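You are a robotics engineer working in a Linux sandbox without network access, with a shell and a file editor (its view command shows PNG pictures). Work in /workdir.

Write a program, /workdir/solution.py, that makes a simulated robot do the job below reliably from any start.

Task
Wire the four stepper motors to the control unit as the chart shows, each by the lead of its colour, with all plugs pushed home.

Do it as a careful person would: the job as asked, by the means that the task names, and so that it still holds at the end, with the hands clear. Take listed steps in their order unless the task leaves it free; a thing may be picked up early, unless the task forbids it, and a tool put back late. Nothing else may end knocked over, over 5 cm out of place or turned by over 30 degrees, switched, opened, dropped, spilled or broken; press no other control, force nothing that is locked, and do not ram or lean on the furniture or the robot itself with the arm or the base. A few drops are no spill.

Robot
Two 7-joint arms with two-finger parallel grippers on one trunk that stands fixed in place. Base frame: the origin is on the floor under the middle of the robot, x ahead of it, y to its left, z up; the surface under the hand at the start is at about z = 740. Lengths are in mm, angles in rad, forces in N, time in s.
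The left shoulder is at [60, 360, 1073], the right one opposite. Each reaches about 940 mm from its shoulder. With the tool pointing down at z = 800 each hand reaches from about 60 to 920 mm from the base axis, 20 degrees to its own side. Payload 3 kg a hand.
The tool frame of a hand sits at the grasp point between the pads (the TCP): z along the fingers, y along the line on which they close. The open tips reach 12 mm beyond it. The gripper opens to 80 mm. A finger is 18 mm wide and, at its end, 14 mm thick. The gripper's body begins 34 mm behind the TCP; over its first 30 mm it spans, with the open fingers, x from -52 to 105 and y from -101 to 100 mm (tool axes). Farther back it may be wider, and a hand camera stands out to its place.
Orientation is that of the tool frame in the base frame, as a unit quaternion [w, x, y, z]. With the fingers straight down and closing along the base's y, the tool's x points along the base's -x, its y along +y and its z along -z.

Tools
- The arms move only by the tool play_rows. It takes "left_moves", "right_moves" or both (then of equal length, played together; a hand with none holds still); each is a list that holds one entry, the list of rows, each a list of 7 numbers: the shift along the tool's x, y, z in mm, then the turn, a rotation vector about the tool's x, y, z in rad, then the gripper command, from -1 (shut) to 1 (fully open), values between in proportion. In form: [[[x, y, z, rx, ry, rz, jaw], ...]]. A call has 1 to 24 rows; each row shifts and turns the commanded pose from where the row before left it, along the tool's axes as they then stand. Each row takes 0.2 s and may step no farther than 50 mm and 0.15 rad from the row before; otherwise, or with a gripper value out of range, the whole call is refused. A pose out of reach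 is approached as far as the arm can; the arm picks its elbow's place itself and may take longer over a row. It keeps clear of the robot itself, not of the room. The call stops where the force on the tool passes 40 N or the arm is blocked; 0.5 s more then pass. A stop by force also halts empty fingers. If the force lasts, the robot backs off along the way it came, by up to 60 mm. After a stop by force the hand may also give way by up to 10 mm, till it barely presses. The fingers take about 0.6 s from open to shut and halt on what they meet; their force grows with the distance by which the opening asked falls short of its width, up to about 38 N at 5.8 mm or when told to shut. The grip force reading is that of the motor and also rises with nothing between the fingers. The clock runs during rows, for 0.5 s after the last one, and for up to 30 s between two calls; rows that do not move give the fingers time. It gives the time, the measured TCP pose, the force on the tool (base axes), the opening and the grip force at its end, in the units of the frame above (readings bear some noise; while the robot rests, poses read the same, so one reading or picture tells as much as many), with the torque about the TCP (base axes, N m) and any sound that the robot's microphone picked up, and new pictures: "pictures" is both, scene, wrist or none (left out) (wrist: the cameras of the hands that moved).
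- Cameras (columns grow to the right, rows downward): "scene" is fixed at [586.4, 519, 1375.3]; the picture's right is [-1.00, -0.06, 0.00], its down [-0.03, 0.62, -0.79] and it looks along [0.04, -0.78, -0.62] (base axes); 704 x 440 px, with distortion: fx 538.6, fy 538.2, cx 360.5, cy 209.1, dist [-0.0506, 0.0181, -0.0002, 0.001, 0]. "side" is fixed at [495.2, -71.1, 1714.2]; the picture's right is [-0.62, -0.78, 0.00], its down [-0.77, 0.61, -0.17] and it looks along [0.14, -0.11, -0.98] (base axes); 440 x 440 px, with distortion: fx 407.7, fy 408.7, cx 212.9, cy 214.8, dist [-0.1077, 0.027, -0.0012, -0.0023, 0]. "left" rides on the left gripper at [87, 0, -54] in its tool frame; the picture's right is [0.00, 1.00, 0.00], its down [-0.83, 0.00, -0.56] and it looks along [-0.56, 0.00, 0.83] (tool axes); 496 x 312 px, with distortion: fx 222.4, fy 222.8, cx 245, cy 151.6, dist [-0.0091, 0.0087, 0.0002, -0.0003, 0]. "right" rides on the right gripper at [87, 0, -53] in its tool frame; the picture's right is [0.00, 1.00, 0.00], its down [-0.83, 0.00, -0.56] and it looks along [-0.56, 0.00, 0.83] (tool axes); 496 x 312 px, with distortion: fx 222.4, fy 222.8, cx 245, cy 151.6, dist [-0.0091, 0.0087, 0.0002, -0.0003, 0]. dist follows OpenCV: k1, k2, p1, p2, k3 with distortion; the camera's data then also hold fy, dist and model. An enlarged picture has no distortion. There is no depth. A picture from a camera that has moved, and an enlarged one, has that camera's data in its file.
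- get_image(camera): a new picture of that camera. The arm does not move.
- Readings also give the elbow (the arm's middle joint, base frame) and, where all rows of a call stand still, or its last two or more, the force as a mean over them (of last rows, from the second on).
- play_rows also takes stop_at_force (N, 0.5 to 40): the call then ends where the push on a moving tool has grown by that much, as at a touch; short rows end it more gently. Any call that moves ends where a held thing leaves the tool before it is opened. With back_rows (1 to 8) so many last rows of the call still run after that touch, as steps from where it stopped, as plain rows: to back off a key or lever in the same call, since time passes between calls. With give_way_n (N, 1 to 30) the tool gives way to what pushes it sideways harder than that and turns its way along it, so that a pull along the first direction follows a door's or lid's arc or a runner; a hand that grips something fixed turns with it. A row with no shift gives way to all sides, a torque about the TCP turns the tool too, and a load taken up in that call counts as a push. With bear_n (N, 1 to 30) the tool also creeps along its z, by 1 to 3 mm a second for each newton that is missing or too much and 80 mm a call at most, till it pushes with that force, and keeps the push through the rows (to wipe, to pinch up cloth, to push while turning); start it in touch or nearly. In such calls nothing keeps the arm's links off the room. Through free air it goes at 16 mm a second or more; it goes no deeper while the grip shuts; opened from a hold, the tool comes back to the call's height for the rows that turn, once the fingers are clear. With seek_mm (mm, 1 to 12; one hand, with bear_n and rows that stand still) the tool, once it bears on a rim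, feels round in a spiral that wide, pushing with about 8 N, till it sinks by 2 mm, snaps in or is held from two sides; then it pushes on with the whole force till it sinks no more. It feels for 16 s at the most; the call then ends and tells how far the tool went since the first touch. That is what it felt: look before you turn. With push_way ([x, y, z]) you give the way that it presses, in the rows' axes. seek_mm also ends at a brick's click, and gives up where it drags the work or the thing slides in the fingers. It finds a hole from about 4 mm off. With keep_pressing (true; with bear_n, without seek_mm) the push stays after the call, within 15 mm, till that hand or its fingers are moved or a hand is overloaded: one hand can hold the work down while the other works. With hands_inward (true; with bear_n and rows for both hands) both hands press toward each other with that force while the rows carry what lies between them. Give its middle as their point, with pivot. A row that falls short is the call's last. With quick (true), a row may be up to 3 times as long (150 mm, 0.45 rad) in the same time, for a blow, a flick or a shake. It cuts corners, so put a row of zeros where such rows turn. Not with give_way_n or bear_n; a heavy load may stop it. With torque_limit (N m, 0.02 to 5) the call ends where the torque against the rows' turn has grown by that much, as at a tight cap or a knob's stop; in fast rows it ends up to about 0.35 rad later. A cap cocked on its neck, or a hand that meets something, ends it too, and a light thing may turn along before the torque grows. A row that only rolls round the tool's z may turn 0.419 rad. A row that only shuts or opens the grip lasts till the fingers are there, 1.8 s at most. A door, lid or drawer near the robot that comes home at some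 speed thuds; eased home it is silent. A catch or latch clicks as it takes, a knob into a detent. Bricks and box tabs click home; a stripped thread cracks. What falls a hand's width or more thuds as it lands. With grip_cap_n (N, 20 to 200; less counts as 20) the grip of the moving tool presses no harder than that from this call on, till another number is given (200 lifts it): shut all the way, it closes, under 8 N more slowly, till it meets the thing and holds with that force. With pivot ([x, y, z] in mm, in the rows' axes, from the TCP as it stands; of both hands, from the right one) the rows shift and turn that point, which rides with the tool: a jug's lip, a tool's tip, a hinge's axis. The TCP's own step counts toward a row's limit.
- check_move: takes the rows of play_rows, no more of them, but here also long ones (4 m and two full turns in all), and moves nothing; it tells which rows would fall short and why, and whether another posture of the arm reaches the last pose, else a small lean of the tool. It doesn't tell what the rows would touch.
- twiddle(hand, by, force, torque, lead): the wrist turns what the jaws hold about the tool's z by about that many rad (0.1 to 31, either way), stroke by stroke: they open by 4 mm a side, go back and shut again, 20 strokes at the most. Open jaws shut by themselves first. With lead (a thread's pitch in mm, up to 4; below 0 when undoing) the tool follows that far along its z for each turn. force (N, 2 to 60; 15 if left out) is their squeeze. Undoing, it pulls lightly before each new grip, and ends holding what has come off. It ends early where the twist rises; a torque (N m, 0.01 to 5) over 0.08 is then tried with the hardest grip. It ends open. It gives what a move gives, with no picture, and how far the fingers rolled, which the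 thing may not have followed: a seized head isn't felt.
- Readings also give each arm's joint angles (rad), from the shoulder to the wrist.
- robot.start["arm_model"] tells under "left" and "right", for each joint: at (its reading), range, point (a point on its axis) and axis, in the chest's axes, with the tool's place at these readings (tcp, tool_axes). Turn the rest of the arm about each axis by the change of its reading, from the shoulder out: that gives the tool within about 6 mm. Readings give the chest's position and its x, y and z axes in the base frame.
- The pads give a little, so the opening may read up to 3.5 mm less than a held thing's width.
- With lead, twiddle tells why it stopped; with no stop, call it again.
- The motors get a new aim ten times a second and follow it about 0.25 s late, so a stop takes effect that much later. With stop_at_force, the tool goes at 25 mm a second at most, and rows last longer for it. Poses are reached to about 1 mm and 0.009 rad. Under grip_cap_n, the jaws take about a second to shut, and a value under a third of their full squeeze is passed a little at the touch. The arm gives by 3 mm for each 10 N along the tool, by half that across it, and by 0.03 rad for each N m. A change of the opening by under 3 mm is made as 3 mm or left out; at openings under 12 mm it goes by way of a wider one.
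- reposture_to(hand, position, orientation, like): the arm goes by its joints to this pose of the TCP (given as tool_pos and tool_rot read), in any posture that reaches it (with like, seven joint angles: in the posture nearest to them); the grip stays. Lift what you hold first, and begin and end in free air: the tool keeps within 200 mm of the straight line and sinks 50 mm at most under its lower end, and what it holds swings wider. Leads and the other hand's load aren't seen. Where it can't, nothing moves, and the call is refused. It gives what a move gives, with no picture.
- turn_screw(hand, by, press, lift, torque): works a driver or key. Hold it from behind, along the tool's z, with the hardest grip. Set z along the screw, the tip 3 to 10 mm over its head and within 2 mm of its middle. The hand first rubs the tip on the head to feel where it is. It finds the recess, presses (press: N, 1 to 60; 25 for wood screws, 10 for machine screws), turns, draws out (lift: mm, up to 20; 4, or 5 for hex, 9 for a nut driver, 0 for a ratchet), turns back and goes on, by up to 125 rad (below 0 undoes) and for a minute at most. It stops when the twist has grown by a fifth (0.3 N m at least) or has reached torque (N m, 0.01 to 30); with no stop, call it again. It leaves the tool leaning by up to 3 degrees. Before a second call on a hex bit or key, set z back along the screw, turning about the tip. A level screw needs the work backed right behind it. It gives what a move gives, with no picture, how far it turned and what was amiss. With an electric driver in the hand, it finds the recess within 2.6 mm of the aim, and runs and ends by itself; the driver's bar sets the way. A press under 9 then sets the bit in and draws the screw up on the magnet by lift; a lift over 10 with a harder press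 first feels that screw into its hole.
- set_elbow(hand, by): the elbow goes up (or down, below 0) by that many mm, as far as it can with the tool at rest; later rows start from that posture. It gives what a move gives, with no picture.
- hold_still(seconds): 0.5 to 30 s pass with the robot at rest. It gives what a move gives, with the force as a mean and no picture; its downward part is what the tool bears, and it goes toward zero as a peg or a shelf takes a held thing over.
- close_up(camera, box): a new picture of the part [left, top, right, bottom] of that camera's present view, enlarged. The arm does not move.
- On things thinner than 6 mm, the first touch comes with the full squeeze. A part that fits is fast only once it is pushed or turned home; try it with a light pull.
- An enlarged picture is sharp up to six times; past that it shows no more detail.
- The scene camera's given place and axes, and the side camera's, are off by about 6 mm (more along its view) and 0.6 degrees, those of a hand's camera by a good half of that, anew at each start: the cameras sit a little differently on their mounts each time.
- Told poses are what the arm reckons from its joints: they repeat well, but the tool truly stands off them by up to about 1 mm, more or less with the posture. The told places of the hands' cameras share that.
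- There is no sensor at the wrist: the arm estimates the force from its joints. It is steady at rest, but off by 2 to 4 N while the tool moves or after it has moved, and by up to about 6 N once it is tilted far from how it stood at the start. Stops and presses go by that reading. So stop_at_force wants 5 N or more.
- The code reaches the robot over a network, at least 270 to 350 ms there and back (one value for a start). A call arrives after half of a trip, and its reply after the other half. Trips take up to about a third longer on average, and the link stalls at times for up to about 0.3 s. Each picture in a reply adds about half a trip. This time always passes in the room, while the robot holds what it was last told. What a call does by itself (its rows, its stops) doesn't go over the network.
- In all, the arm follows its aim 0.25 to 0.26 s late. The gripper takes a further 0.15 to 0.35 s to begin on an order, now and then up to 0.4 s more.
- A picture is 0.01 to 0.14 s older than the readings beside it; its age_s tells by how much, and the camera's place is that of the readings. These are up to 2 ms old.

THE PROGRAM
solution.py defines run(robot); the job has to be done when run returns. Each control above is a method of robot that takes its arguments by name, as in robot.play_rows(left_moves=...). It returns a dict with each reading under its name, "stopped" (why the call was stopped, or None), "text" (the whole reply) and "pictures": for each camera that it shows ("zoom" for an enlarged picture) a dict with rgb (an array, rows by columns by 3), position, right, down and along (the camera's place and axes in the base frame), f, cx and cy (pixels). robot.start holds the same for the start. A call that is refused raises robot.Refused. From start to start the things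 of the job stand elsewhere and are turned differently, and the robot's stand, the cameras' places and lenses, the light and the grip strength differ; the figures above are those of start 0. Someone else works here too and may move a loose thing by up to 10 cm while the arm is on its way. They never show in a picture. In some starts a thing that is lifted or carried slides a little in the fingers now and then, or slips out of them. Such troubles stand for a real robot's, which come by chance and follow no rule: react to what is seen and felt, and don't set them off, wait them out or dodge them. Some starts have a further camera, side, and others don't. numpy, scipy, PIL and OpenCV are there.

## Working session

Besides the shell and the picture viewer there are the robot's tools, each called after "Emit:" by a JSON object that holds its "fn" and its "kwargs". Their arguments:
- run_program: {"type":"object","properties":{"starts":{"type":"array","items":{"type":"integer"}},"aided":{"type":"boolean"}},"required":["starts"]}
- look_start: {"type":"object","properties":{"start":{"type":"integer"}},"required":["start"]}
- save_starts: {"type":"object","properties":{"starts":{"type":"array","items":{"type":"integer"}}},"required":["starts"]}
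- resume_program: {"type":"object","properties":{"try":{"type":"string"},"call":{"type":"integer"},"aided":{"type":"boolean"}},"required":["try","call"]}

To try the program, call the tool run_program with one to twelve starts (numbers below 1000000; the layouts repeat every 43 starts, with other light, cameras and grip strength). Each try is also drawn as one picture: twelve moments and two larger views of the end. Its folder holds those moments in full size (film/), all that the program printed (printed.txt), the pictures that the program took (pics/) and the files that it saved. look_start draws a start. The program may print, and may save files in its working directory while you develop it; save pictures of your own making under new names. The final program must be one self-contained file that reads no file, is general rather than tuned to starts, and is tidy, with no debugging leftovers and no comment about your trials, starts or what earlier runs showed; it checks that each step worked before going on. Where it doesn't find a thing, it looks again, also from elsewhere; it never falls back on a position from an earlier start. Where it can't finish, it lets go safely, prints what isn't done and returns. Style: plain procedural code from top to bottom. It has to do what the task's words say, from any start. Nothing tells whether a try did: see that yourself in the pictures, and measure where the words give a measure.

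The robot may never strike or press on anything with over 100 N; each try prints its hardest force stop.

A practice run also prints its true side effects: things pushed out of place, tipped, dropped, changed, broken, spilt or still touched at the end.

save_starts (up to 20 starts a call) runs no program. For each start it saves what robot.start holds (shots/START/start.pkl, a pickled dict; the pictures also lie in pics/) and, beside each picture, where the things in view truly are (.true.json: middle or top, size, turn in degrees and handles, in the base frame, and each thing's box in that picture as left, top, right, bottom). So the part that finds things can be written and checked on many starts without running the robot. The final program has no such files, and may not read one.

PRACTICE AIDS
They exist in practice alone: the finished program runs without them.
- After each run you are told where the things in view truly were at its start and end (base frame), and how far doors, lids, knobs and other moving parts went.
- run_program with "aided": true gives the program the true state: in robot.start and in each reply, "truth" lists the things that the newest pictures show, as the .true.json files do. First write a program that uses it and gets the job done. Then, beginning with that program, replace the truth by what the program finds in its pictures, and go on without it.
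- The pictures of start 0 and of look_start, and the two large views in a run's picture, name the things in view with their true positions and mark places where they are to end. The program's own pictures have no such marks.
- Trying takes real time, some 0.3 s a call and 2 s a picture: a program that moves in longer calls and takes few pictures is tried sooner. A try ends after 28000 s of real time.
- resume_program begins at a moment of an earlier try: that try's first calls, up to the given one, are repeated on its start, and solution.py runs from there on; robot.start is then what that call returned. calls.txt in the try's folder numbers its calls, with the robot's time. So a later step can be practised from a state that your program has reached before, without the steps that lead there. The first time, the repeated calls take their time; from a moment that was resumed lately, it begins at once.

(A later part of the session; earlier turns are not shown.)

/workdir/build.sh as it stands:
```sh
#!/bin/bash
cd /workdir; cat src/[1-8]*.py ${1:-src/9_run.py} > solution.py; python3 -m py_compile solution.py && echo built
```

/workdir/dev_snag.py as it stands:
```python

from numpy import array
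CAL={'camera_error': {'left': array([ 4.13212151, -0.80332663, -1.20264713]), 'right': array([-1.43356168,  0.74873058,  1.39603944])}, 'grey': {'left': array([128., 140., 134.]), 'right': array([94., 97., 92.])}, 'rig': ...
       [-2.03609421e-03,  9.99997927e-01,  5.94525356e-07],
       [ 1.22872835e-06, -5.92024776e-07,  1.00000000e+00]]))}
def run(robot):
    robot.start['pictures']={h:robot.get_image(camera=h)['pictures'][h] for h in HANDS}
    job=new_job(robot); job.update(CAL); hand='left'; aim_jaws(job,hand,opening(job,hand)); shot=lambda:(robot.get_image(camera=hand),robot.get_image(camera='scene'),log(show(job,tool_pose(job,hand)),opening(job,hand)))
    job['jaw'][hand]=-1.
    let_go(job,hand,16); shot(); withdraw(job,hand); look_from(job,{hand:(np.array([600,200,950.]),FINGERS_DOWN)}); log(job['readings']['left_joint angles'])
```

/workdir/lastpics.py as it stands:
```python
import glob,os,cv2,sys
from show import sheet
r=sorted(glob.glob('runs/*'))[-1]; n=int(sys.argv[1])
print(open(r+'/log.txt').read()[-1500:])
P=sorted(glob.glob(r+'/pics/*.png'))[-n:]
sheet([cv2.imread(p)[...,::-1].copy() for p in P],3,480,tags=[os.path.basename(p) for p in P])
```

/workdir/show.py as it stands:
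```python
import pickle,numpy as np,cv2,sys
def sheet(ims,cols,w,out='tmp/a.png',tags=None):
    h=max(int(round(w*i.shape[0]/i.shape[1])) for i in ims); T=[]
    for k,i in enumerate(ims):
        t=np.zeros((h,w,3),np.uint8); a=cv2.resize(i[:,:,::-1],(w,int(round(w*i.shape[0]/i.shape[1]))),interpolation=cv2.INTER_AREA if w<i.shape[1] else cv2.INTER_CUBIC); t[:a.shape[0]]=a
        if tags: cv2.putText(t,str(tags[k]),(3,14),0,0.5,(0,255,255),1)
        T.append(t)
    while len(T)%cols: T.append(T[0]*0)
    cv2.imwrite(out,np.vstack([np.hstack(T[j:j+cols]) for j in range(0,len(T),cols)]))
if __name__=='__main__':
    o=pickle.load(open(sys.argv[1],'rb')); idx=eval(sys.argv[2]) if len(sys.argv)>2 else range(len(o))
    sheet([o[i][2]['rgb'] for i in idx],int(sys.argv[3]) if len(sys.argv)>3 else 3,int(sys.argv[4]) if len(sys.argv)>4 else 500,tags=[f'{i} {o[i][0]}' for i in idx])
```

```bash
cd /workdir && cat src/4_robot.py src/5a_chart.py && ./build.sh dev_snag.py
```

```text
# ---------------------------------------------------------------- moving and looking

def tool_pose(job, hand):
    w, x, y, z = job["readings"][hand + "_tool_rot"]
    return np.array(job["readings"][hand + "_tool_pos"], float), Rotation.from_quat([x, y, z, w]).as_matrix()


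def opening(job, hand):
    return job["readings"][hand + "_grip_width"]


def steps_needed(start, goal, speed):
    return int(max(np.linalg.norm(goal[0] - start[0]) / (speed * .2), angle_between(start[1], goal[1]) / 7.5)) + 1


def rows_between(start, goal, count, jaw):
    step = Rotation.from_matrix(start[1].T @ goal[1]).as_rotvec() / count
    shift = start[1].T @ (goal[0] - start[0]) / count
    return [[*Rotation.from_rotvec(-k * step).apply(shift).tolist(), *step.tolist(), jaw] for k in range(count)]


def still_rows(job, hand, count):
    return [[0., 0., 0., 0., 0., 0., job["jaw"][hand]]] * count


def play(job, rows, **options):
    """Play rows for one hand or both. Returns whether they ran to their end."""
    for first in range(0, len(next(iter(rows.values()))), 24):
        reply = job["robot"].play_rows(**{hand + "_moves": [part[first:first + 24]] for hand, part in rows.items()},
                                       **options)
        job["readings"] = reply
        if reply["stopped"]:
            if 'changed' not in reply['stopped'] and 'sank' not in reply['stopped']: log('  STOP',reply['t'],reply['stopped'],[(h,reply[h+'_joint angles'],reply[h+'_tool_pos']) for h in rows]) #DEV
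            return False
    return True


def move(job, paths, speed=170., settle=0, **options):
    """Take each hand through its list of poses, all hands in step. Returns whether nothing stopped them."""
    rows = {hand: [] for hand in paths}
    starts = {hand: tool_pose(job, hand) for hand in paths}
    for poses in zip(*paths.values()):
        goals = dict(zip(paths, poses))
        count = max(steps_needed(starts[hand], goals[hand], speed) for hand in paths)
        for hand in paths:
            rows[hand] += rows_between(starts[hand], goals[hand], count, job["jaw"][hand])
        starts = goals
    return play(job, {hand: part + still_rows(job, hand, settle) for hand, part in rows.items()}, **options)


def aim_jaws(job, hand, width):
    """Set the opening that the next rows of this hand will ask for."""
    job["jaw"][hand] = width / 40. - 1


def set_jaws(job, hand, width):
    aim_jaws(job, hand, width)
    play(job, {hand: still_rows(job, hand, 2)})


def raised(pose, height):
    """The same pose, at least so high over the table."""
    return np.array([*pose[0][:2], max(pose[0][2], TABLE_Z + height)]), pose[1]


def wrist_yaw(hand, tool):
    """The heading of a hand, counted the way round that its wrist turns."""
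    return wrap(heading(tool[1][:, 1]) - 90 + 70 * SIDE[hand]) - 70 * SIDE[hand]


def turning_path(hand, start, goal):
    """Poses from start to goal that turn the hand the way round that its wrist allows."""
    yaws = [wrist_yaw(hand, pose) for pose in (start, goal)]
    if abs(yaws[1] - yaws[0]) < 150:
        return [goal]
    return [((start[0] + goal[0]) / 2, hand_rotation(np.mean(yaws))), goal]


def wrist_offset(hand, tool):
    return to_base(tool, [0, 0, -207]) - SHOULDER[hand]


def elbow_swing(job, hand):
    """How far the elbow is out of the upright plane through shoulder and wrist."""
    across = np.cross(UP, wrist_offset(hand, tool_pose(job, hand)))
    return abs(across @ (job["readings"][hand + "_elbow"] - SHOULDER[hand])) / np.linalg.norm(across)


def raise_elbow(job, hand):
    """Bring back an elbow that has swung aside; high over the table, if need be, by a new posture of the arm."""
    with contextlib.suppress(job["robot"].Refused):
        if elbow_swing(job, hand) > 40:
            job["readings"] = job["robot"].set_elbow(hand=hand, by=200)
        tool = tool_pose(job, hand)
        if elbow_swing(job, hand) > 70 and tool[0][2] > TABLE_Z + 160:
            log('  REPOSTURE',hand,round(elbow_swing(job, hand)),job['readings'][hand+'_joint angles'])
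            bearing, yaw = np.radians([heading(wrist_offset(hand, tool)), heading(tool[1][:, 1]) - 90])
            like = [-SIDE[hand] * bearing, .3, 0., 2., 0., .9, SIDE[hand] * (yaw - bearing)]
            job["readings"] = job["robot"].reposture_to(hand=hand, position=tool[0].tolist(), like=like,
                                                        orientation=list(job["readings"][hand + "_tool_rot"]))
            log('  ->',round(elbow_swing(job, hand)),job['readings'][hand+'_joint angles'])


def travel(job, hand, goal, height, speed=170., settle=0):
    """Go up to a height, across, and down to the goal. Returns whether nothing stopped the hand."""
    start = raised(tool_pose(job, hand), height)
    if not move(job, {hand: [start, *turning_path(hand, start, raised(goal, height))]}, speed):
        return False
    raise_elbow(job, hand)
    return move(job, {hand: [goal]}, speed / 2, settle)


def rise(job, hand, height):
    """Take an empty hand straight up. Where a cable comes taut round the fingers, give way towards the rig."""
    for _ in range(3):
        if move(job, {hand: [raised(tool_pose(job, hand), height)]}, speed=25., settle=2, stop_at_force=9):
            return
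        place, rotation = tool_pose(job, hand)
        log('  RISE',show(job,(place,rotation)),force(job,hand))
        if to_local(job["rig"], place)[0] < -100 and place[2] > TABLE_Z + 50:
            move(job, {hand: [(place + 50 * job["rig"][1][:, 0], rotation)]}, speed=40., settle=2)


def withdraw(job, hand):
    """Take a hand up out of the cables' reach and unwind its wrist; its next rows open it wide."""
    if tool_pose(job, hand)[0][2] < TABLE_Z + CLEAR_HEIGHT - 5:
        rise(job, hand, CLEAR_HEIGHT)
        above = raised(tool_pose(job, hand), CLEAR_HEIGHT)
        move(job, {hand: [above, *turning_path(hand, above, (above[0], FINGERS_DOWN))[:-1]]}, speed=100.)
    aim_jaws(job, hand, 80)


def park(job, hand):
    """Take an empty hand away to its own side, well over the table."""
    withdraw(job, hand)
    move(job, {hand: [(np.array([520., 420. * SIDE[hand] - 40, TABLE_Z + 250]), FINGERS_DOWN)]}, speed=220.)


def clear_for(job, hand):
    """Take the other hand out of this one's way."""
    park(job, HANDS[hand == "left"])


def as_view(job, hand, picture):
    """A hand camera's picture with the tool's pose, the table's grey and the camera's true place."""
    view = dict(picture, tool=compose(camera_pose(picture), inverse(job["mount"][hand])), grey=job["grey"][hand])
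    view["position"] = picture["position"] + view["tool"][1] @ job["camera_error"][hand]
    return view


def look_from(job, goals):
    """Move both hands and take a picture with each."""
    move(job, {hand: [pose] for hand, pose in goals.items()}, speed=200., settle=1)
    views = []
    for hand in goals:
        raise_elbow(job, hand)
        picture = job["robot"].get_image(camera=hand)["pictures"][hand]
        job["grey"][hand] = table_grey(picture)
        views.append(as_view(job, hand, picture))
    return views


def look_closely(job, hand, points, margin):
    """An enlarged picture from a hand's camera that shows these points with a margin in mm."""
    view = dict(job["robot"].start["pictures"][hand])
    tool = tool_pose(job, hand)
    place, axes = compose(tool, job["mount"][hand])
    view.update(zip(("right", "down", "along"), axes.T), position=place + tool[1] @ job["camera_error"][hand])
    pixels = project(view, points)
    size = np.array(view["rgb"].shape[1::-1], float)
    span = np.ptp(pixels, axis=0) + 2 * margin * pixels_per_mm(view, np.mean(points, axis=0))
    span = size * np.clip(max(span / size), 1 / 6, .9)
    corner = np.clip((pixels.min(axis=0) + pixels.max(axis=0) - span) / 2, 0, size - span)
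    reply = job["robot"].close_up(camera=hand, box=[*corner.tolist(), *(corner + span).tolist()])
    return as_view(job, hand, reply["pictures"]["zoom"])


def new_job(robot):
    job = {"robot": robot, "readings": robot.start, "jaw": dict.fromkeys(HANDS, 1.), "mount": {}, "grey": {},
           "camera_error": {hand: np.zeros(3) for hand in HANDS}, "plugged": {}, "tried": []}
    for hand in HANDS:
        job["mount"][hand] = compose(inverse(tool_pose(job, hand)), camera_pose(robot.start["pictures"][hand]))
        job["grey"][hand] = table_grey(robot.start["pictures"][hand])
    return job


def find_cameras_and_rig(job):
    """Measure where the hands' cameras sit and where the rig stands. Returns whether that worked."""
    for ahead, aside in ((560, -50), (620, -130), (520, 30), (600, 80)):
        views = look_from(job, {hand: (np.array([ahead, aside + 170. * SIDE[hand], TABLE_Z + 250]), FINGERS_DOWN)
                                for hand in HANDS})
        errors = [camera_error(view, opening(job, hand)) for hand, view in zip(HANDS, views)]
        if any(error is None for error in errors):
            continue
        for hand, view, error in zip(HANDS, views, errors):
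            job["camera_error"][hand] = job["camera_error"][hand] + error
            view["position"] = view["position"] + view["tool"][1] @ error
        job["rig"] = find_rig(views)
        if job["rig"] is not None:
            return True
    return False


# ---------------------------------------------------------------- reading the chart

CHART_CORNER, CHART_LEAN, CHART_SIZE = (245., 340., 310.), 22., (290, 680)
CHART_STOPS = (("right", 0, 300, 42), ("left", 40, 320, 40), ("right", -90, 270, 46), ("left", 130, 270, 46))


def straightened(job, view, corner, lean, size, scale):
    """An upright picture of a plane that faces the robot, from its upper left corner in rig axes on."""
    steps = lattice(*(np.arange(length * scale) / scale for length in size))
    points = corner + steps @ [turn("y", lean) @ -UP, [0, -1, 0]]
    pixels = np.float32(project(view, to_base(job["rig"], points))).reshape(size[0] * scale, -1, 2)
    return {"rgb": cv2.remap(view["rgb"], pixels, None, cv2.INTER_LINEAR), "grey": view["grey"]}


def blobs(mask):
    """The left, top, width and height of each connected part of a mask."""
    return cv2.connectedComponentsWithStats(np.uint8(mask))[2][1:, :4]


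def chart_row(chart, colour):
    """Pictures of the names at the two ends of this colour's bar, the motor's and the port's, or None."""
    mask = colour_masks(chart)[colour]
    bars = [bar for bar in blobs(mask) if bar[2] > max(100, 3 * bar[3])]
    if len(bars) != 1:
        return None
    left, top, width, height = bars[0]
    names = []
    for end, before, after in ((left, 70, 4), (left + width - 1, 4, 90)):
        level = top + int(np.nonzero(mask[top:top + height, max(end - 8, 0):end + 9])[0].mean())
        window = chart["rgb"][max(level - 33, 0):level + 24, max(end - before, 0):end + after, 0]
        light = cv2.threshold(window, 0, 1, cv2.THRESH_OTSU)[1]
        glyphs = np.array([(x, y, x + w, y + h) for x, y, w, h in blobs(light)
                           if h > 15 and x * y > 0 and x + w < light.shape[1] and y + h < light.shape[0]])
        if not len(glyphs):
            return None
        (x, y), (right, bottom) = glyphs.min(axis=0)[:2], glyphs.max(axis=0)[2:]
        names.append(window[y - 1:bottom + 1, x - 1:right + 1])
    return names


def label_likeness(job, view, socket, name):
    """How well the label over a socket matches a name from the chart, up to 1."""
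    label = straightened(job, view, (0. if socket in PORTS else 15., socket + 16, 72.), 0., (24, 32), 4)["rgb"][..., 0]
    label = label if socket in PORTS else 255 - label
    templates = [cv2.resize(name, None, fx=stretch * scale, fy=scale)
                 for scale in np.arange(38, 54, 2) / len(name) for stretch in (.85, .92, 1., 1.08)]
    return max((cv2.matchTemplate(label, template, cv2.TM_CCOEFF_NORMED).max()
                for template in templates if template.shape[1] < label.shape[1] - 3), default=0.)


def read_wiring(job):
    """Find each lead's motor and port from the chart and the rig's labels. Returns whether that worked."""
    scores = np.zeros((2, len(LEADS), len(LEADS)))
    for hand, y, height, tilt in CHART_STOPS:
        clear_for(job, hand)
        look_from(job, {hand: compose(job["rig"], (np.array([-190., y, height]), hand_rotation(0, tilt)))})
        view = look_closely(job, hand, to_base(job["rig"], lattice((180,), (-320, 320), (140,))), 0)
        chart = straightened(job, view, CHART_CORNER, CHART_LEAN, CHART_SIZE, 1)
        rows = [chart_row(chart, colour) for colour in LEADS]
        log('chart',hand,[row and [name.shape for name in row] for row in rows])
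        if None in rows:
            continue
        for side, sockets in enumerate((MOTORS, PORTS)):
            for first in (0, 2):
                view = look_closely(job, hand, to_base(job["rig"], lattice((8,), sockets[first:first + 2], (60,))), 30)
                scores[side, :, first:first + 2] += [[label_likeness(job, view, socket, row[side])
                                                      for socket in sockets[first:first + 2]] for row in rows]
        log(scores.round(2))
        motors, ports = (linear_sum_assignment(-part)[1] for part in scores)
        job["wiring"] = {colour: (MOTORS[i], PORTS[k]) for colour, i, k in zip(LEADS, motors, ports)}
        if np.array_equal(scores.argmax(axis=2), [motors, ports]) and scores.max(axis=2).min() > .7:
            break
    return "wiring" in job


built
```

Emit:
{"fn": "resume_program", "kwargs": {"try": "025_start98", "call": 123}}

```text
start 98: the program ran to its end; ended at 274 s after 14 calls; force stops 0; side effects: none; picture: runs/038_start98/film.png
truly, at the start (base frame, mm): red lead middle [634.0, 235.0, 742.0]; red plug middle [608.0, 120.0, 746.0], turned 178.0 degrees; red plug middle [654.0, 118.0, 746.0], turned 178.0 degrees; green lead middle [683.0, -195.0, 742.0]; green plug middle [696.0, -77.0, 746.0], turned -17.0 degrees; green plug middle [740.0, -91.0, 746.0], turned -17.0 degrees; blue lead middle [753.0, 145.0, 742.0]; blue plug middle [705.0, 45.0, 746.0], turned 153.0 degrees; blue plug middle [746.0, 24.0, 746.0], turned 153.0 degrees; yellow lead middle [565.0, -200.0, 742.0]; yellow plug middle [588.0, -84.0, 746.0], turned -22.0 degrees; yellow plug middle [630.0, -102.0, 746.0], turned -22.0 degrees; levelling nut middle [641.0, 298.0, 747.0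], turned 0.0 degrees; levelling nut middle [713.0, 310.0, 747.0], turned 0.0 degrees; levelling nut middle [641.0, 373.0, 747.0], turned 0.0 degrees; levelling nut middle [713.0, 385.0, 747.0], turned 0.0 degrees
truly, at the end (base frame, mm): red lead middle [666.0, 245.0, 756.0]; red plug middle [596.0, 136.0, 748.0], turned -70.0 degrees; red plug middle [668.0, 141.0, 748.0], turned 96.0 degrees; green lead middle [674.0, -125.0, 763.0]; green plug middle [772.0, -8.0, 780.0], turned -90.0 degrees; green plug middle [772.0, -250.0, 780.0], turned -90.0 degrees; blue lead middle [753.0, 145.0, 742.0]; blue plug middle [705.0, 45.0, 746.0], turned 153.0 degrees; blue plug middle [746.0, 24.0, 746.0], turned 153.0 degrees; yellow lead middle [640.0, -219.0, 751.0]; yellow plug middle [634.0, -100.0, 746.0], turned -22.0 degrees; yellow plug middle [772.0, -180.0, 780.0], turned -90.0 degrees; levelling nut middle [629.0, 289.0, 747.0], turned 5.0 degrees; levelling nut middle [713.0, 310.0, 747.0], turned 0.0 degrees; levelling nut middle [641.0, 373.0, 747.0], turned 0.0 degrees; levelling nut middle [713.0, 385.0, 747.0], turned 0.0 degrees
```

```bash
cd /workdir && cat runs/038_start98/log.txt; python3 lastpics.py 6 >/dev/null 2>&1; echo ok
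```

```text
  SNAG [0.   0.15]
(-154 261 78|49 0 -180) 55.7
[0.639, 0.208, -0.358, 2.155, 0.101, 0.787, 0.216]
ok
```

View /workdir/runs/038_start98/film.png

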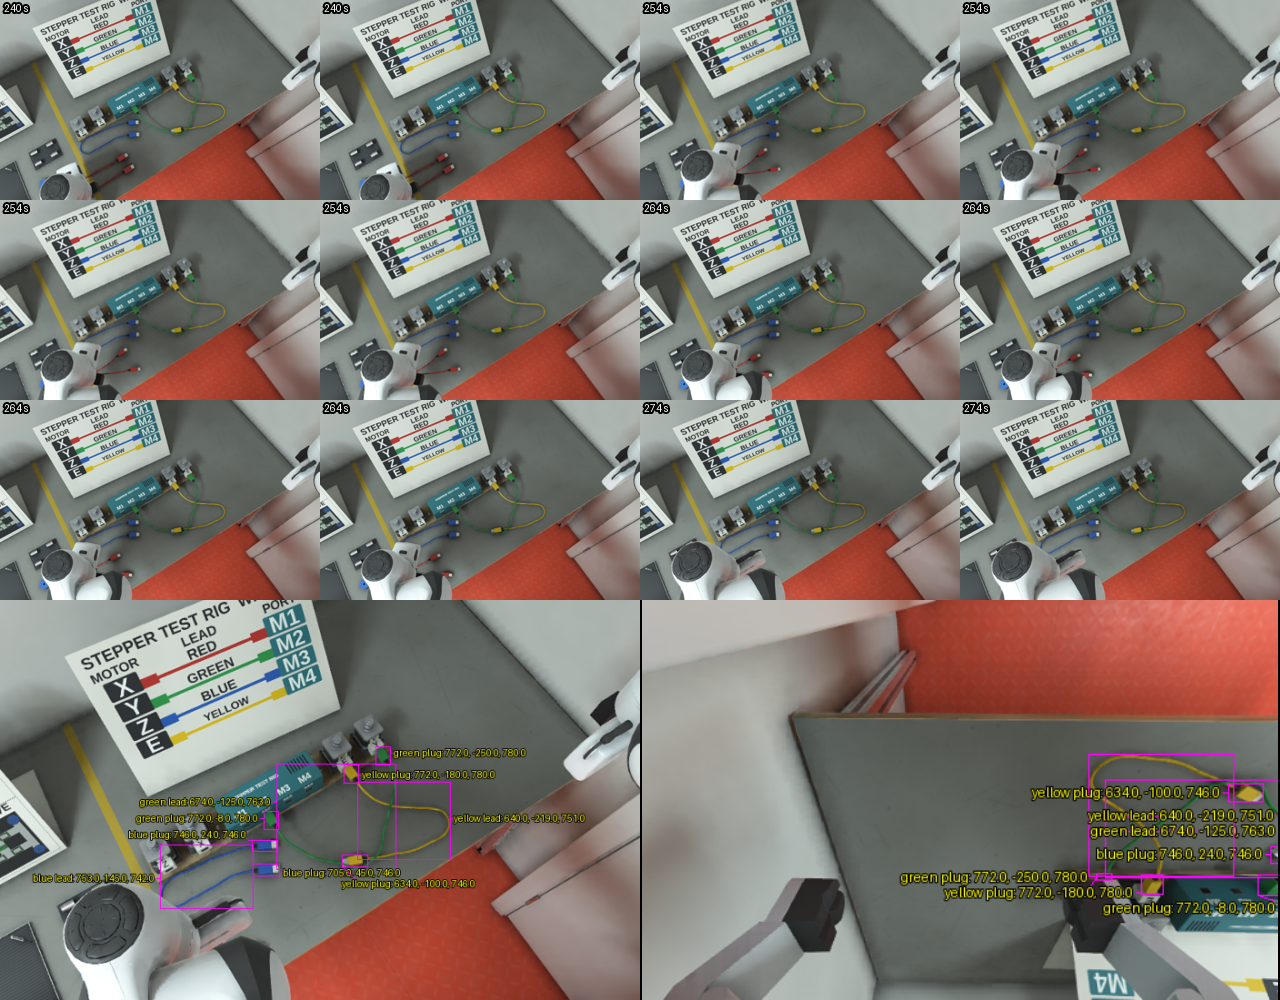

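```bash
cd /workdir && ./build.sh && cp -r src src_v7 && cat src/5b_survey.py
```

```text
built
# ---------------------------------------------------------------- surveying the leads

def survey_views(job, stops):
    """Pictures of the table in front of the rig. A stop gives both hands' place in rig axes and their tilt."""
    for hand in HANDS:
        withdraw(job, hand)
    views = []
    for x, y, height, tilt in stops:
        views += look_from(job, {hand: compose(job["rig"], (np.array([x, y + 165. * SIDE[hand], height]),
                                                            hand_rotation(0, tilt))) for hand in HANDS})
    return views


def visible(view, pixels):
    """Whether pixels lie in a hand camera's picture, off the open fingers."""
    return in_picture(view, pixels, 1) & ((pixels[..., 1] < 200) | (abs(pixels[..., 0] - view["cx"]) < 70))


def mean_over_views(views, layer, points):
    total, count = 0., 0.
    for view in views:
        pixels = project(view, points)
        seen = visible(view, pixels)
        total, count = total + seen * sample(view["layers"][layer], pixels), count + seen
    return total / np.maximum(count, 2)


def read_table(job, views):
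    """Find the table's front edge and any yellow line that is painted on it."""
    for view in views:
        saturation = hsv(view, 1)[1]
        view["layers"] = {"yellow": np.float32(colour_masks(view)["yellow"]), "floor": np.float32(saturation > .3)}
    xs, ys = np.arange(-265., -10), np.arange(-400., 400)
    points = to_base(job["rig"], lattice(xs, ys, (0,)))
    floor = np.percentile(mean_over_views(views, "floor", points).reshape(len(xs), -1)[:, 150:600], 15, axis=1) > .3
    floor &= xs < -100
    job["table_edge"] = xs[floor].max() if floor.any() else xs[0]
    yellow = mean_over_views(views, "yellow", points).reshape(len(xs), -1)[xs > job["table_edge"]]
    painted = ndimage.binary_opening(np.median(yellow, axis=0) > .3, np.ones(9))
    job["paint"] = ys[ndimage.binary_dilation(painted, np.ones(9))]


def add_layers(job, view):
    """Give a view the maps that the search for plugs and cables reads."""
    hue, saturation, value = hsv(view, .6)
    masks = dict(colour_masks(view), dark=value < .55)
    if len(job["paint"]):
        line = lattice(np.arange(job["table_edge"], 150, .5), np.arange(job["paint"][0], job["paint"][-1], .5), (0,))
        pixels = project(view, to_base(job["rig"], line)).round().astype(int)
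        pixels = pixels[in_picture(view, pixels)]
        masks["yellow"][pixels[:, 1], pixels[:, 0]] = False
    view["layers"] = {name: blurred(mask, .8) for name, mask in masks.items()}
    for colour in LEADS:
        tint = np.exp(-(wrap(hue - HUES[colour]) / (22 if colour == "green" else 13)) ** 2)
        tint *= np.clip((saturation - .15) / .45, 0, 1) * (value > .25)
        view["layers"]["thin " + colour] = np.minimum(1.4 * cv2.morphologyEx(
            blurred(tint, 1.2), cv2.MORPH_TOPHAT, cv2.getStructuringElement(cv2.MORPH_ELLIPSE, (13, 13))), 1)
        view["layers"]["thick " + colour] = blurred(masks[colour], 3)


def lumps(job, views, colour):
    """Places in front of the rig where the views agree on something of this colour that is thicker than a cable."""
    grid = lattice(np.arange(job["table_edge"] + 8, 4, 4), np.arange(-440, 380, 4), np.arange(7, 60, 5))
    points = to_base(job["rig"], grid)
    thickness = mean_over_views(views, "thick " + colour, points)
    points = points[np.argsort(-thickness)[:np.sum(thickness > .55)]]
    middles = []
    while len(points):
        middles.append(points[0])
        points = points[np.linalg.norm((points - points[0]) * [1, 1, .6], axis=1) > 14]
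    return middles


def body_middle(plug):
    return to_base(plug, [-13, 0, 0])


def upright(plug):
    """Of a plug's two poses that look the same, the one with its z up."""
    return plug if plug[1][2, 2] >= 0 else (plug[0], plug[1] @ turn("x", 180))


def socket_pose(job, socket):
    return compose(job["rig"], (np.array([1., socket, SOCKET_Z]), np.eye(3)))


def free_sockets(job, colour):
    return [socket for socket in job["wiring"][colour] if socket not in job["plugged"]]


def plug_likeness(views, colour, centres, rotations):
    """How well the views show a loose plug with its body's middle at each centre, turned in each way."""
    parts = ((colour, 1., lattice((-10, 0, 10), (-5, 5), (0,))), ("white", .6, lattice((19, 21), (-3, 3), (2,))),
             ("dark", .25, lattice((-17, -20), (0,), (1,))), (colour, -.6, lattice((-8, 8), (-16, 16), (0,))))
    axes = rotations.transpose(0, 2, 1)
    return sum(weight * mean_over_views(views, layer, centres[:, None, None] + points @ axes).mean(axis=-1)
               for layer, weight, points in parts)


def fit_plug(views, colour, guess, spread, reaches, noise):
    """A plug's pose, and the share of its body's and its nose's outline that fits."""
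    pose, shares = fit_pose(guess, spread, lambda at, reach: [
        edge for view in views for edge in plug_edges(view, at, reach, colour)], reaches, noise)
    return pose, np.mean(shares[::2]), np.mean(shares[1::2])


def plug_near(views, colour, middle, yaws):
    """The plug that fits best near a place, and how sure that is, from 0 to about 3."""
    rotations = np.array([turn("z", yaw) @ turn("y", pitch) for yaw in yaws for pitch in (-25, 0, 25)])
    centres = middle + lattice(*[(-4, 0, 4)] * 3)
    centres[:, 2] = np.maximum(centres[:, 2], TABLE_Z + 6.5)
    likeness = plug_likeness(views, colour, centres, rotations) - .05 * abs(rotations[:, 2, 0])
    i, k = np.unravel_index(likeness.argmax(), likeness.shape)
    guess = centres[i] + 13 * rotations[k][:, 0], rotations[k]
    near = [view for view in views if visible(view, project(view, to_base(guess, [[10, 0, 0], [-26, 0, 0]]))).all()]
    if likeness[i, k] < .9 or not near:
        return guess, likeness[i, k]
    pose, body_share, nose_share = fit_plug(near, colour, guess, (4, 4, 4, 12, 12, 12), (5, 4, 3, 2), .7)
    likeness = plug_likeness(views, colour, body_middle(pose)[None], pose[1][None])[0, 0]
    return upright(pose), likeness + body_share + nose_share / 2


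def trace_cable(views, colour, plug):
    """Follow a cable from a plug's tail for its whole length. Returns its points and how well they show."""
    bends = np.radians(lattice((-26, -14, -6, 0, 6, 14, 26), (-14, -6, 0, 6, 14)))
    paths = to_base(plug, TAIL_END + lattice((0,), (-2, 0, 2), (-2, 0, 2)))[:, None]
    angles = np.tile([np.arctan2(-plug[1][1, 0], -plug[1][0, 0]), np.arcsin(-plug[1][2, 0])], (len(paths), 1))
    scores = np.zeros(len(paths))
    for _ in range(CABLE_STEPS):
        parents = np.repeat(np.arange(len(paths)), len(bends))
        yaw, climb = (angles[:, None] + bends).reshape(-1, 2).T
        ends = paths[parents, -1] + CABLE_STEP * np.column_stack([np.cos(yaw) * np.cos(climb),
                                                                  np.sin(yaw) * np.cos(climb), np.sin(climb)])
        totals = (scores[parents] + mean_over_views(views, "thin " + colour, ends) - .3 * climb ** 2
                  - np.tile(bends ** 2 @ [1, 2], len(paths)) - .1 * np.maximum(TABLE_Z + 1 - ends[:, 2], 0))
        order = np.argsort(-totals)[:2000]
        cells = np.column_stack([ends / 1.5, 4 * yaw, 4 * climb])[order].round()
        keep = order[np.sort(np.unique(cells, axis=0, return_index=True)[1])[:120]]
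        paths = np.concatenate([paths[parents[keep]], ends[keep, None]], axis=1)
        angles, scores = np.column_stack([yaw, climb])[keep], totals[keep]
    return np.maximum(paths[0], [-np.inf, -np.inf, TABLE_Z + 2]), scores[0] / CABLE_STEPS


def joined(first, second):
    """One cable from the first halves of its traces from either end."""
    return np.vstack([first[:CABLE_STEPS // 2 + 1], second[CABLE_STEPS // 2::-1]])


def shows_in(job, views, colour, socket):
    """For each view that has a socket in sight, how much of a plug of this colour it shows there."""
    points = to_base(socket_pose(job, socket), lattice((-22, -16, -10), (-4, 4), (0,)))
    return [sample(view["layers"][colour], project(view, points)).mean() for view in views
            if visible(view, project(view, points)).all()]


def read_lead(job, views, colour, middles):
    """A lead's cable and its loose ends, each with its plug's pose, the cable from there on, and the other plug."""
    seated = [socket_pose(job, socket) for socket in job["wiring"][colour] if socket in job["plugged"]]
    taken = [body_middle(socket_pose(job, socket)) for socket in job["plugged"]]
    if len(seated) == 2:
        return joined(*(trace_cable(views, colour, plug)[0] for plug in seated)), []
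    stuck = [socket_pose(job, socket) for socket in free_sockets(job, colour)
             if np.mean(shows_in(job, views, colour, socket) or [0]) > .7]
    found = [(shifted(plug, np.r_[-2., np.zeros(5)]), 5.) for plug in stuck]
    taken += [body_middle(plug) for plug in stuck]
    for middle in middles:
        if nearest(middle, taken + [body_middle(plug) for plug, _ in found]) > 14:
            plug, sure = plug_near(views, colour, middle, range(0, 360, 12))
            if sure > 2 and nearest(body_middle(plug), taken) > 15:
                found.append((plug, sure))
    if not seated and not found:
        return np.zeros((0, 3)), []
    first = seated[0] if seated else max(found, key=lambda pair: pair[1])[0]
    cable, shows = trace_cable(views, colour, first)
    way = (cable[-2] - cable[-5]) / np.linalg.norm(cable[-2] - cable[-5])
    middle = cable[-1] + 22 * way
    traced = plug_near(views, colour, middle, heading(way) + np.arange(-36, 37, 12))
    doubles_back = np.mean(distances(cable[-20:] * [1, 1, 0], cable[:-30] * [1, 1, 0]) < 4) > .5
    if not doubles_back and nearest(body_middle(traced[0]), taken) > 15:
        found.append(traced)
    second, sure = max((pair for pair in found if nearest(body_middle(pair[0]), body_middle(first)) > 12),
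                       key=lambda pair: pair[1] + (nearest(body_middle(pair[0]), middle) < 25), default=(traced[0], 0))
    if sure > 1.7:
        cable = joined(cable, trace_cable(views, colour, second)[0])
    ends = [] if seated else [{"colour": colour, "plug": first, "other": second, "cable": cable, "seen": True}]
    if sure > 1.7 or shows > .45 and not doubles_back and to_local(job["rig"], middle)[0] > job["table_edge"] + 15:
        ends.append({"colour": colour, "plug": second, "other": first, "cable": cable[::-1], "seen": sure > 1.7})
    return cable, ends


def overhang(job, views, colour):
    """A piece of this colour's cable that runs to the table's front edge, or None."""
    ways = np.array([turn("z", yaw)[:, 0] for yaw in range(-50, 51, 10)])
    starts = lattice((job["table_edge"] + 5,), np.arange(-400, 300, 1.5), (2, 6, 10))
    pieces = to_base(job["rig"], starts[:, None, None] + ways[:, None] * np.arange(0, 25, 3)[:, None]).reshape(-1, 9, 3)
    shows = mean_over_views(views, "thin " + colour, pieces).mean(axis=1)
    log('   overhang',colour,shows.max().round(2),to_local(job['rig'],pieces[shows.argmax(),4]).round())
    return pieces[shows.argmax()] if shows.max() > .5 else None


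def account_for_seated(job, views):
    """Strike off any seated plug that the views no longer show, and hide the others from the search for loose ones."""
    for socket, seat in list(job["plugged"].items()):
        plug, colour = socket_pose(job, socket), seat["colour"]
        if max(shows_in(job, views, colour, socket) or [1]) < .1:
            log('  MISSING',socket)
            del job["plugged"][socket]
            continue
        for view, layer in itertools.product(views, (colour, "thick " + colour)):
            cv2.fillConvexPoly(view["layers"][layer], np.int32(outline(view, plug, BODY, 5.)[2].round()), 0.)


def unbroken(views, colour, piece):
    """How well a cable's colour shows along a short piece at its worst: little where another cable lies on it."""
    shares = []
    for view in views:
        pixels = project(view, piece)
        if visible(view, pixels).all():
            normal = (pixels[-1] - pixels[0]) @ [[0, 1], [-1, 0]]
            band = pixels + np.linspace(-2.5, 2.5, 11)[:, None, None] * normal / np.linalg.norm(normal)
            profile = sample(balanced(view) @ CHROMA[colour], band).max(axis=0)
            shares.append(profile.min() / max(np.median(profile), .05))
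    return np.mean(shares) if shares else 1.


def covered_leads(views, cables):
    """Of these cables by colour, the ones that another of them lies on."""
    covered = set()
    for pair in itertools.combinations(cables, 2):
        lines = [resampled(cables[colour], 4 * CABLE_STEPS) for colour in pair]
        gaps = np.linalg.norm(lines[0][:, None, :2] - lines[1][:, :2], axis=2)
        crossings, count = ndimage.label(gaps < 2.5, np.ones((3, 3)))
        for indices in ndimage.minimum_position(gaps, crossings, range(1, count + 1)):
            share, colour = min((unbroken(views, colour, line[max(index - 10, 0):index + 11]), colour)
                                for colour, line, index in zip(pair, lines, indices))
            if share < .6:
                covered.add(colour)
    return covered


def read_scene(job, views):
    """The leads' cables by colour, their loose ends, those that lie under others or hang off, and other things."""
    if "paint" not in job:
        job["rig"] = refit_rig(views, job["rig"], (4, 3, 2)) or job["rig"]
        read_table(job, views)
    for view in views:
        add_layers(job, view)
    account_for_seated(job, views)
    scene = {"views": views, "cables": {}, "ends": [], "things": [], "overhangs": {}}
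    for colour in LEADS:
        middles = lumps(job, views, colour)
        cable, ends = read_lead(job, views, colour, middles)
        scene["ends"] += ends
        piece = overhang(job, views, colour) if len(ends) < len(free_sockets(job, colour)) else None
        if piece is not None:
            scene["overhangs"][colour] = piece
        if len(cable):
            scene["cables"][colour] = cable
            scene["things"] += [middle for middle in middles if middle[2] < TABLE_Z + 20
                                and nearest(middle, cable) > 14 and nearest(middle, cable[[0, -1]]) > 50]
    scene["covered"] = covered_leads(views, {colour: cable for colour, cable in scene["cables"].items()
                                             if len(free_sockets(job, colour)) == 2})
    return scene


def plugs_seen(scene):
    return sum(end["seen"] for end in scene["ends"])


def survey(job):
    """Find the leads. While a loose plug is missing, look again from other places."""
    scenes = []
    for stops in SURVEY_STOPS:
        scenes.append(read_scene(job, survey_views(job, stops)))
        if plugs_seen(scenes[-1]) + len(job["plugged"]) == 2 * len(LEADS):
            break
    return max(scenes, key=plugs_seen)
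```

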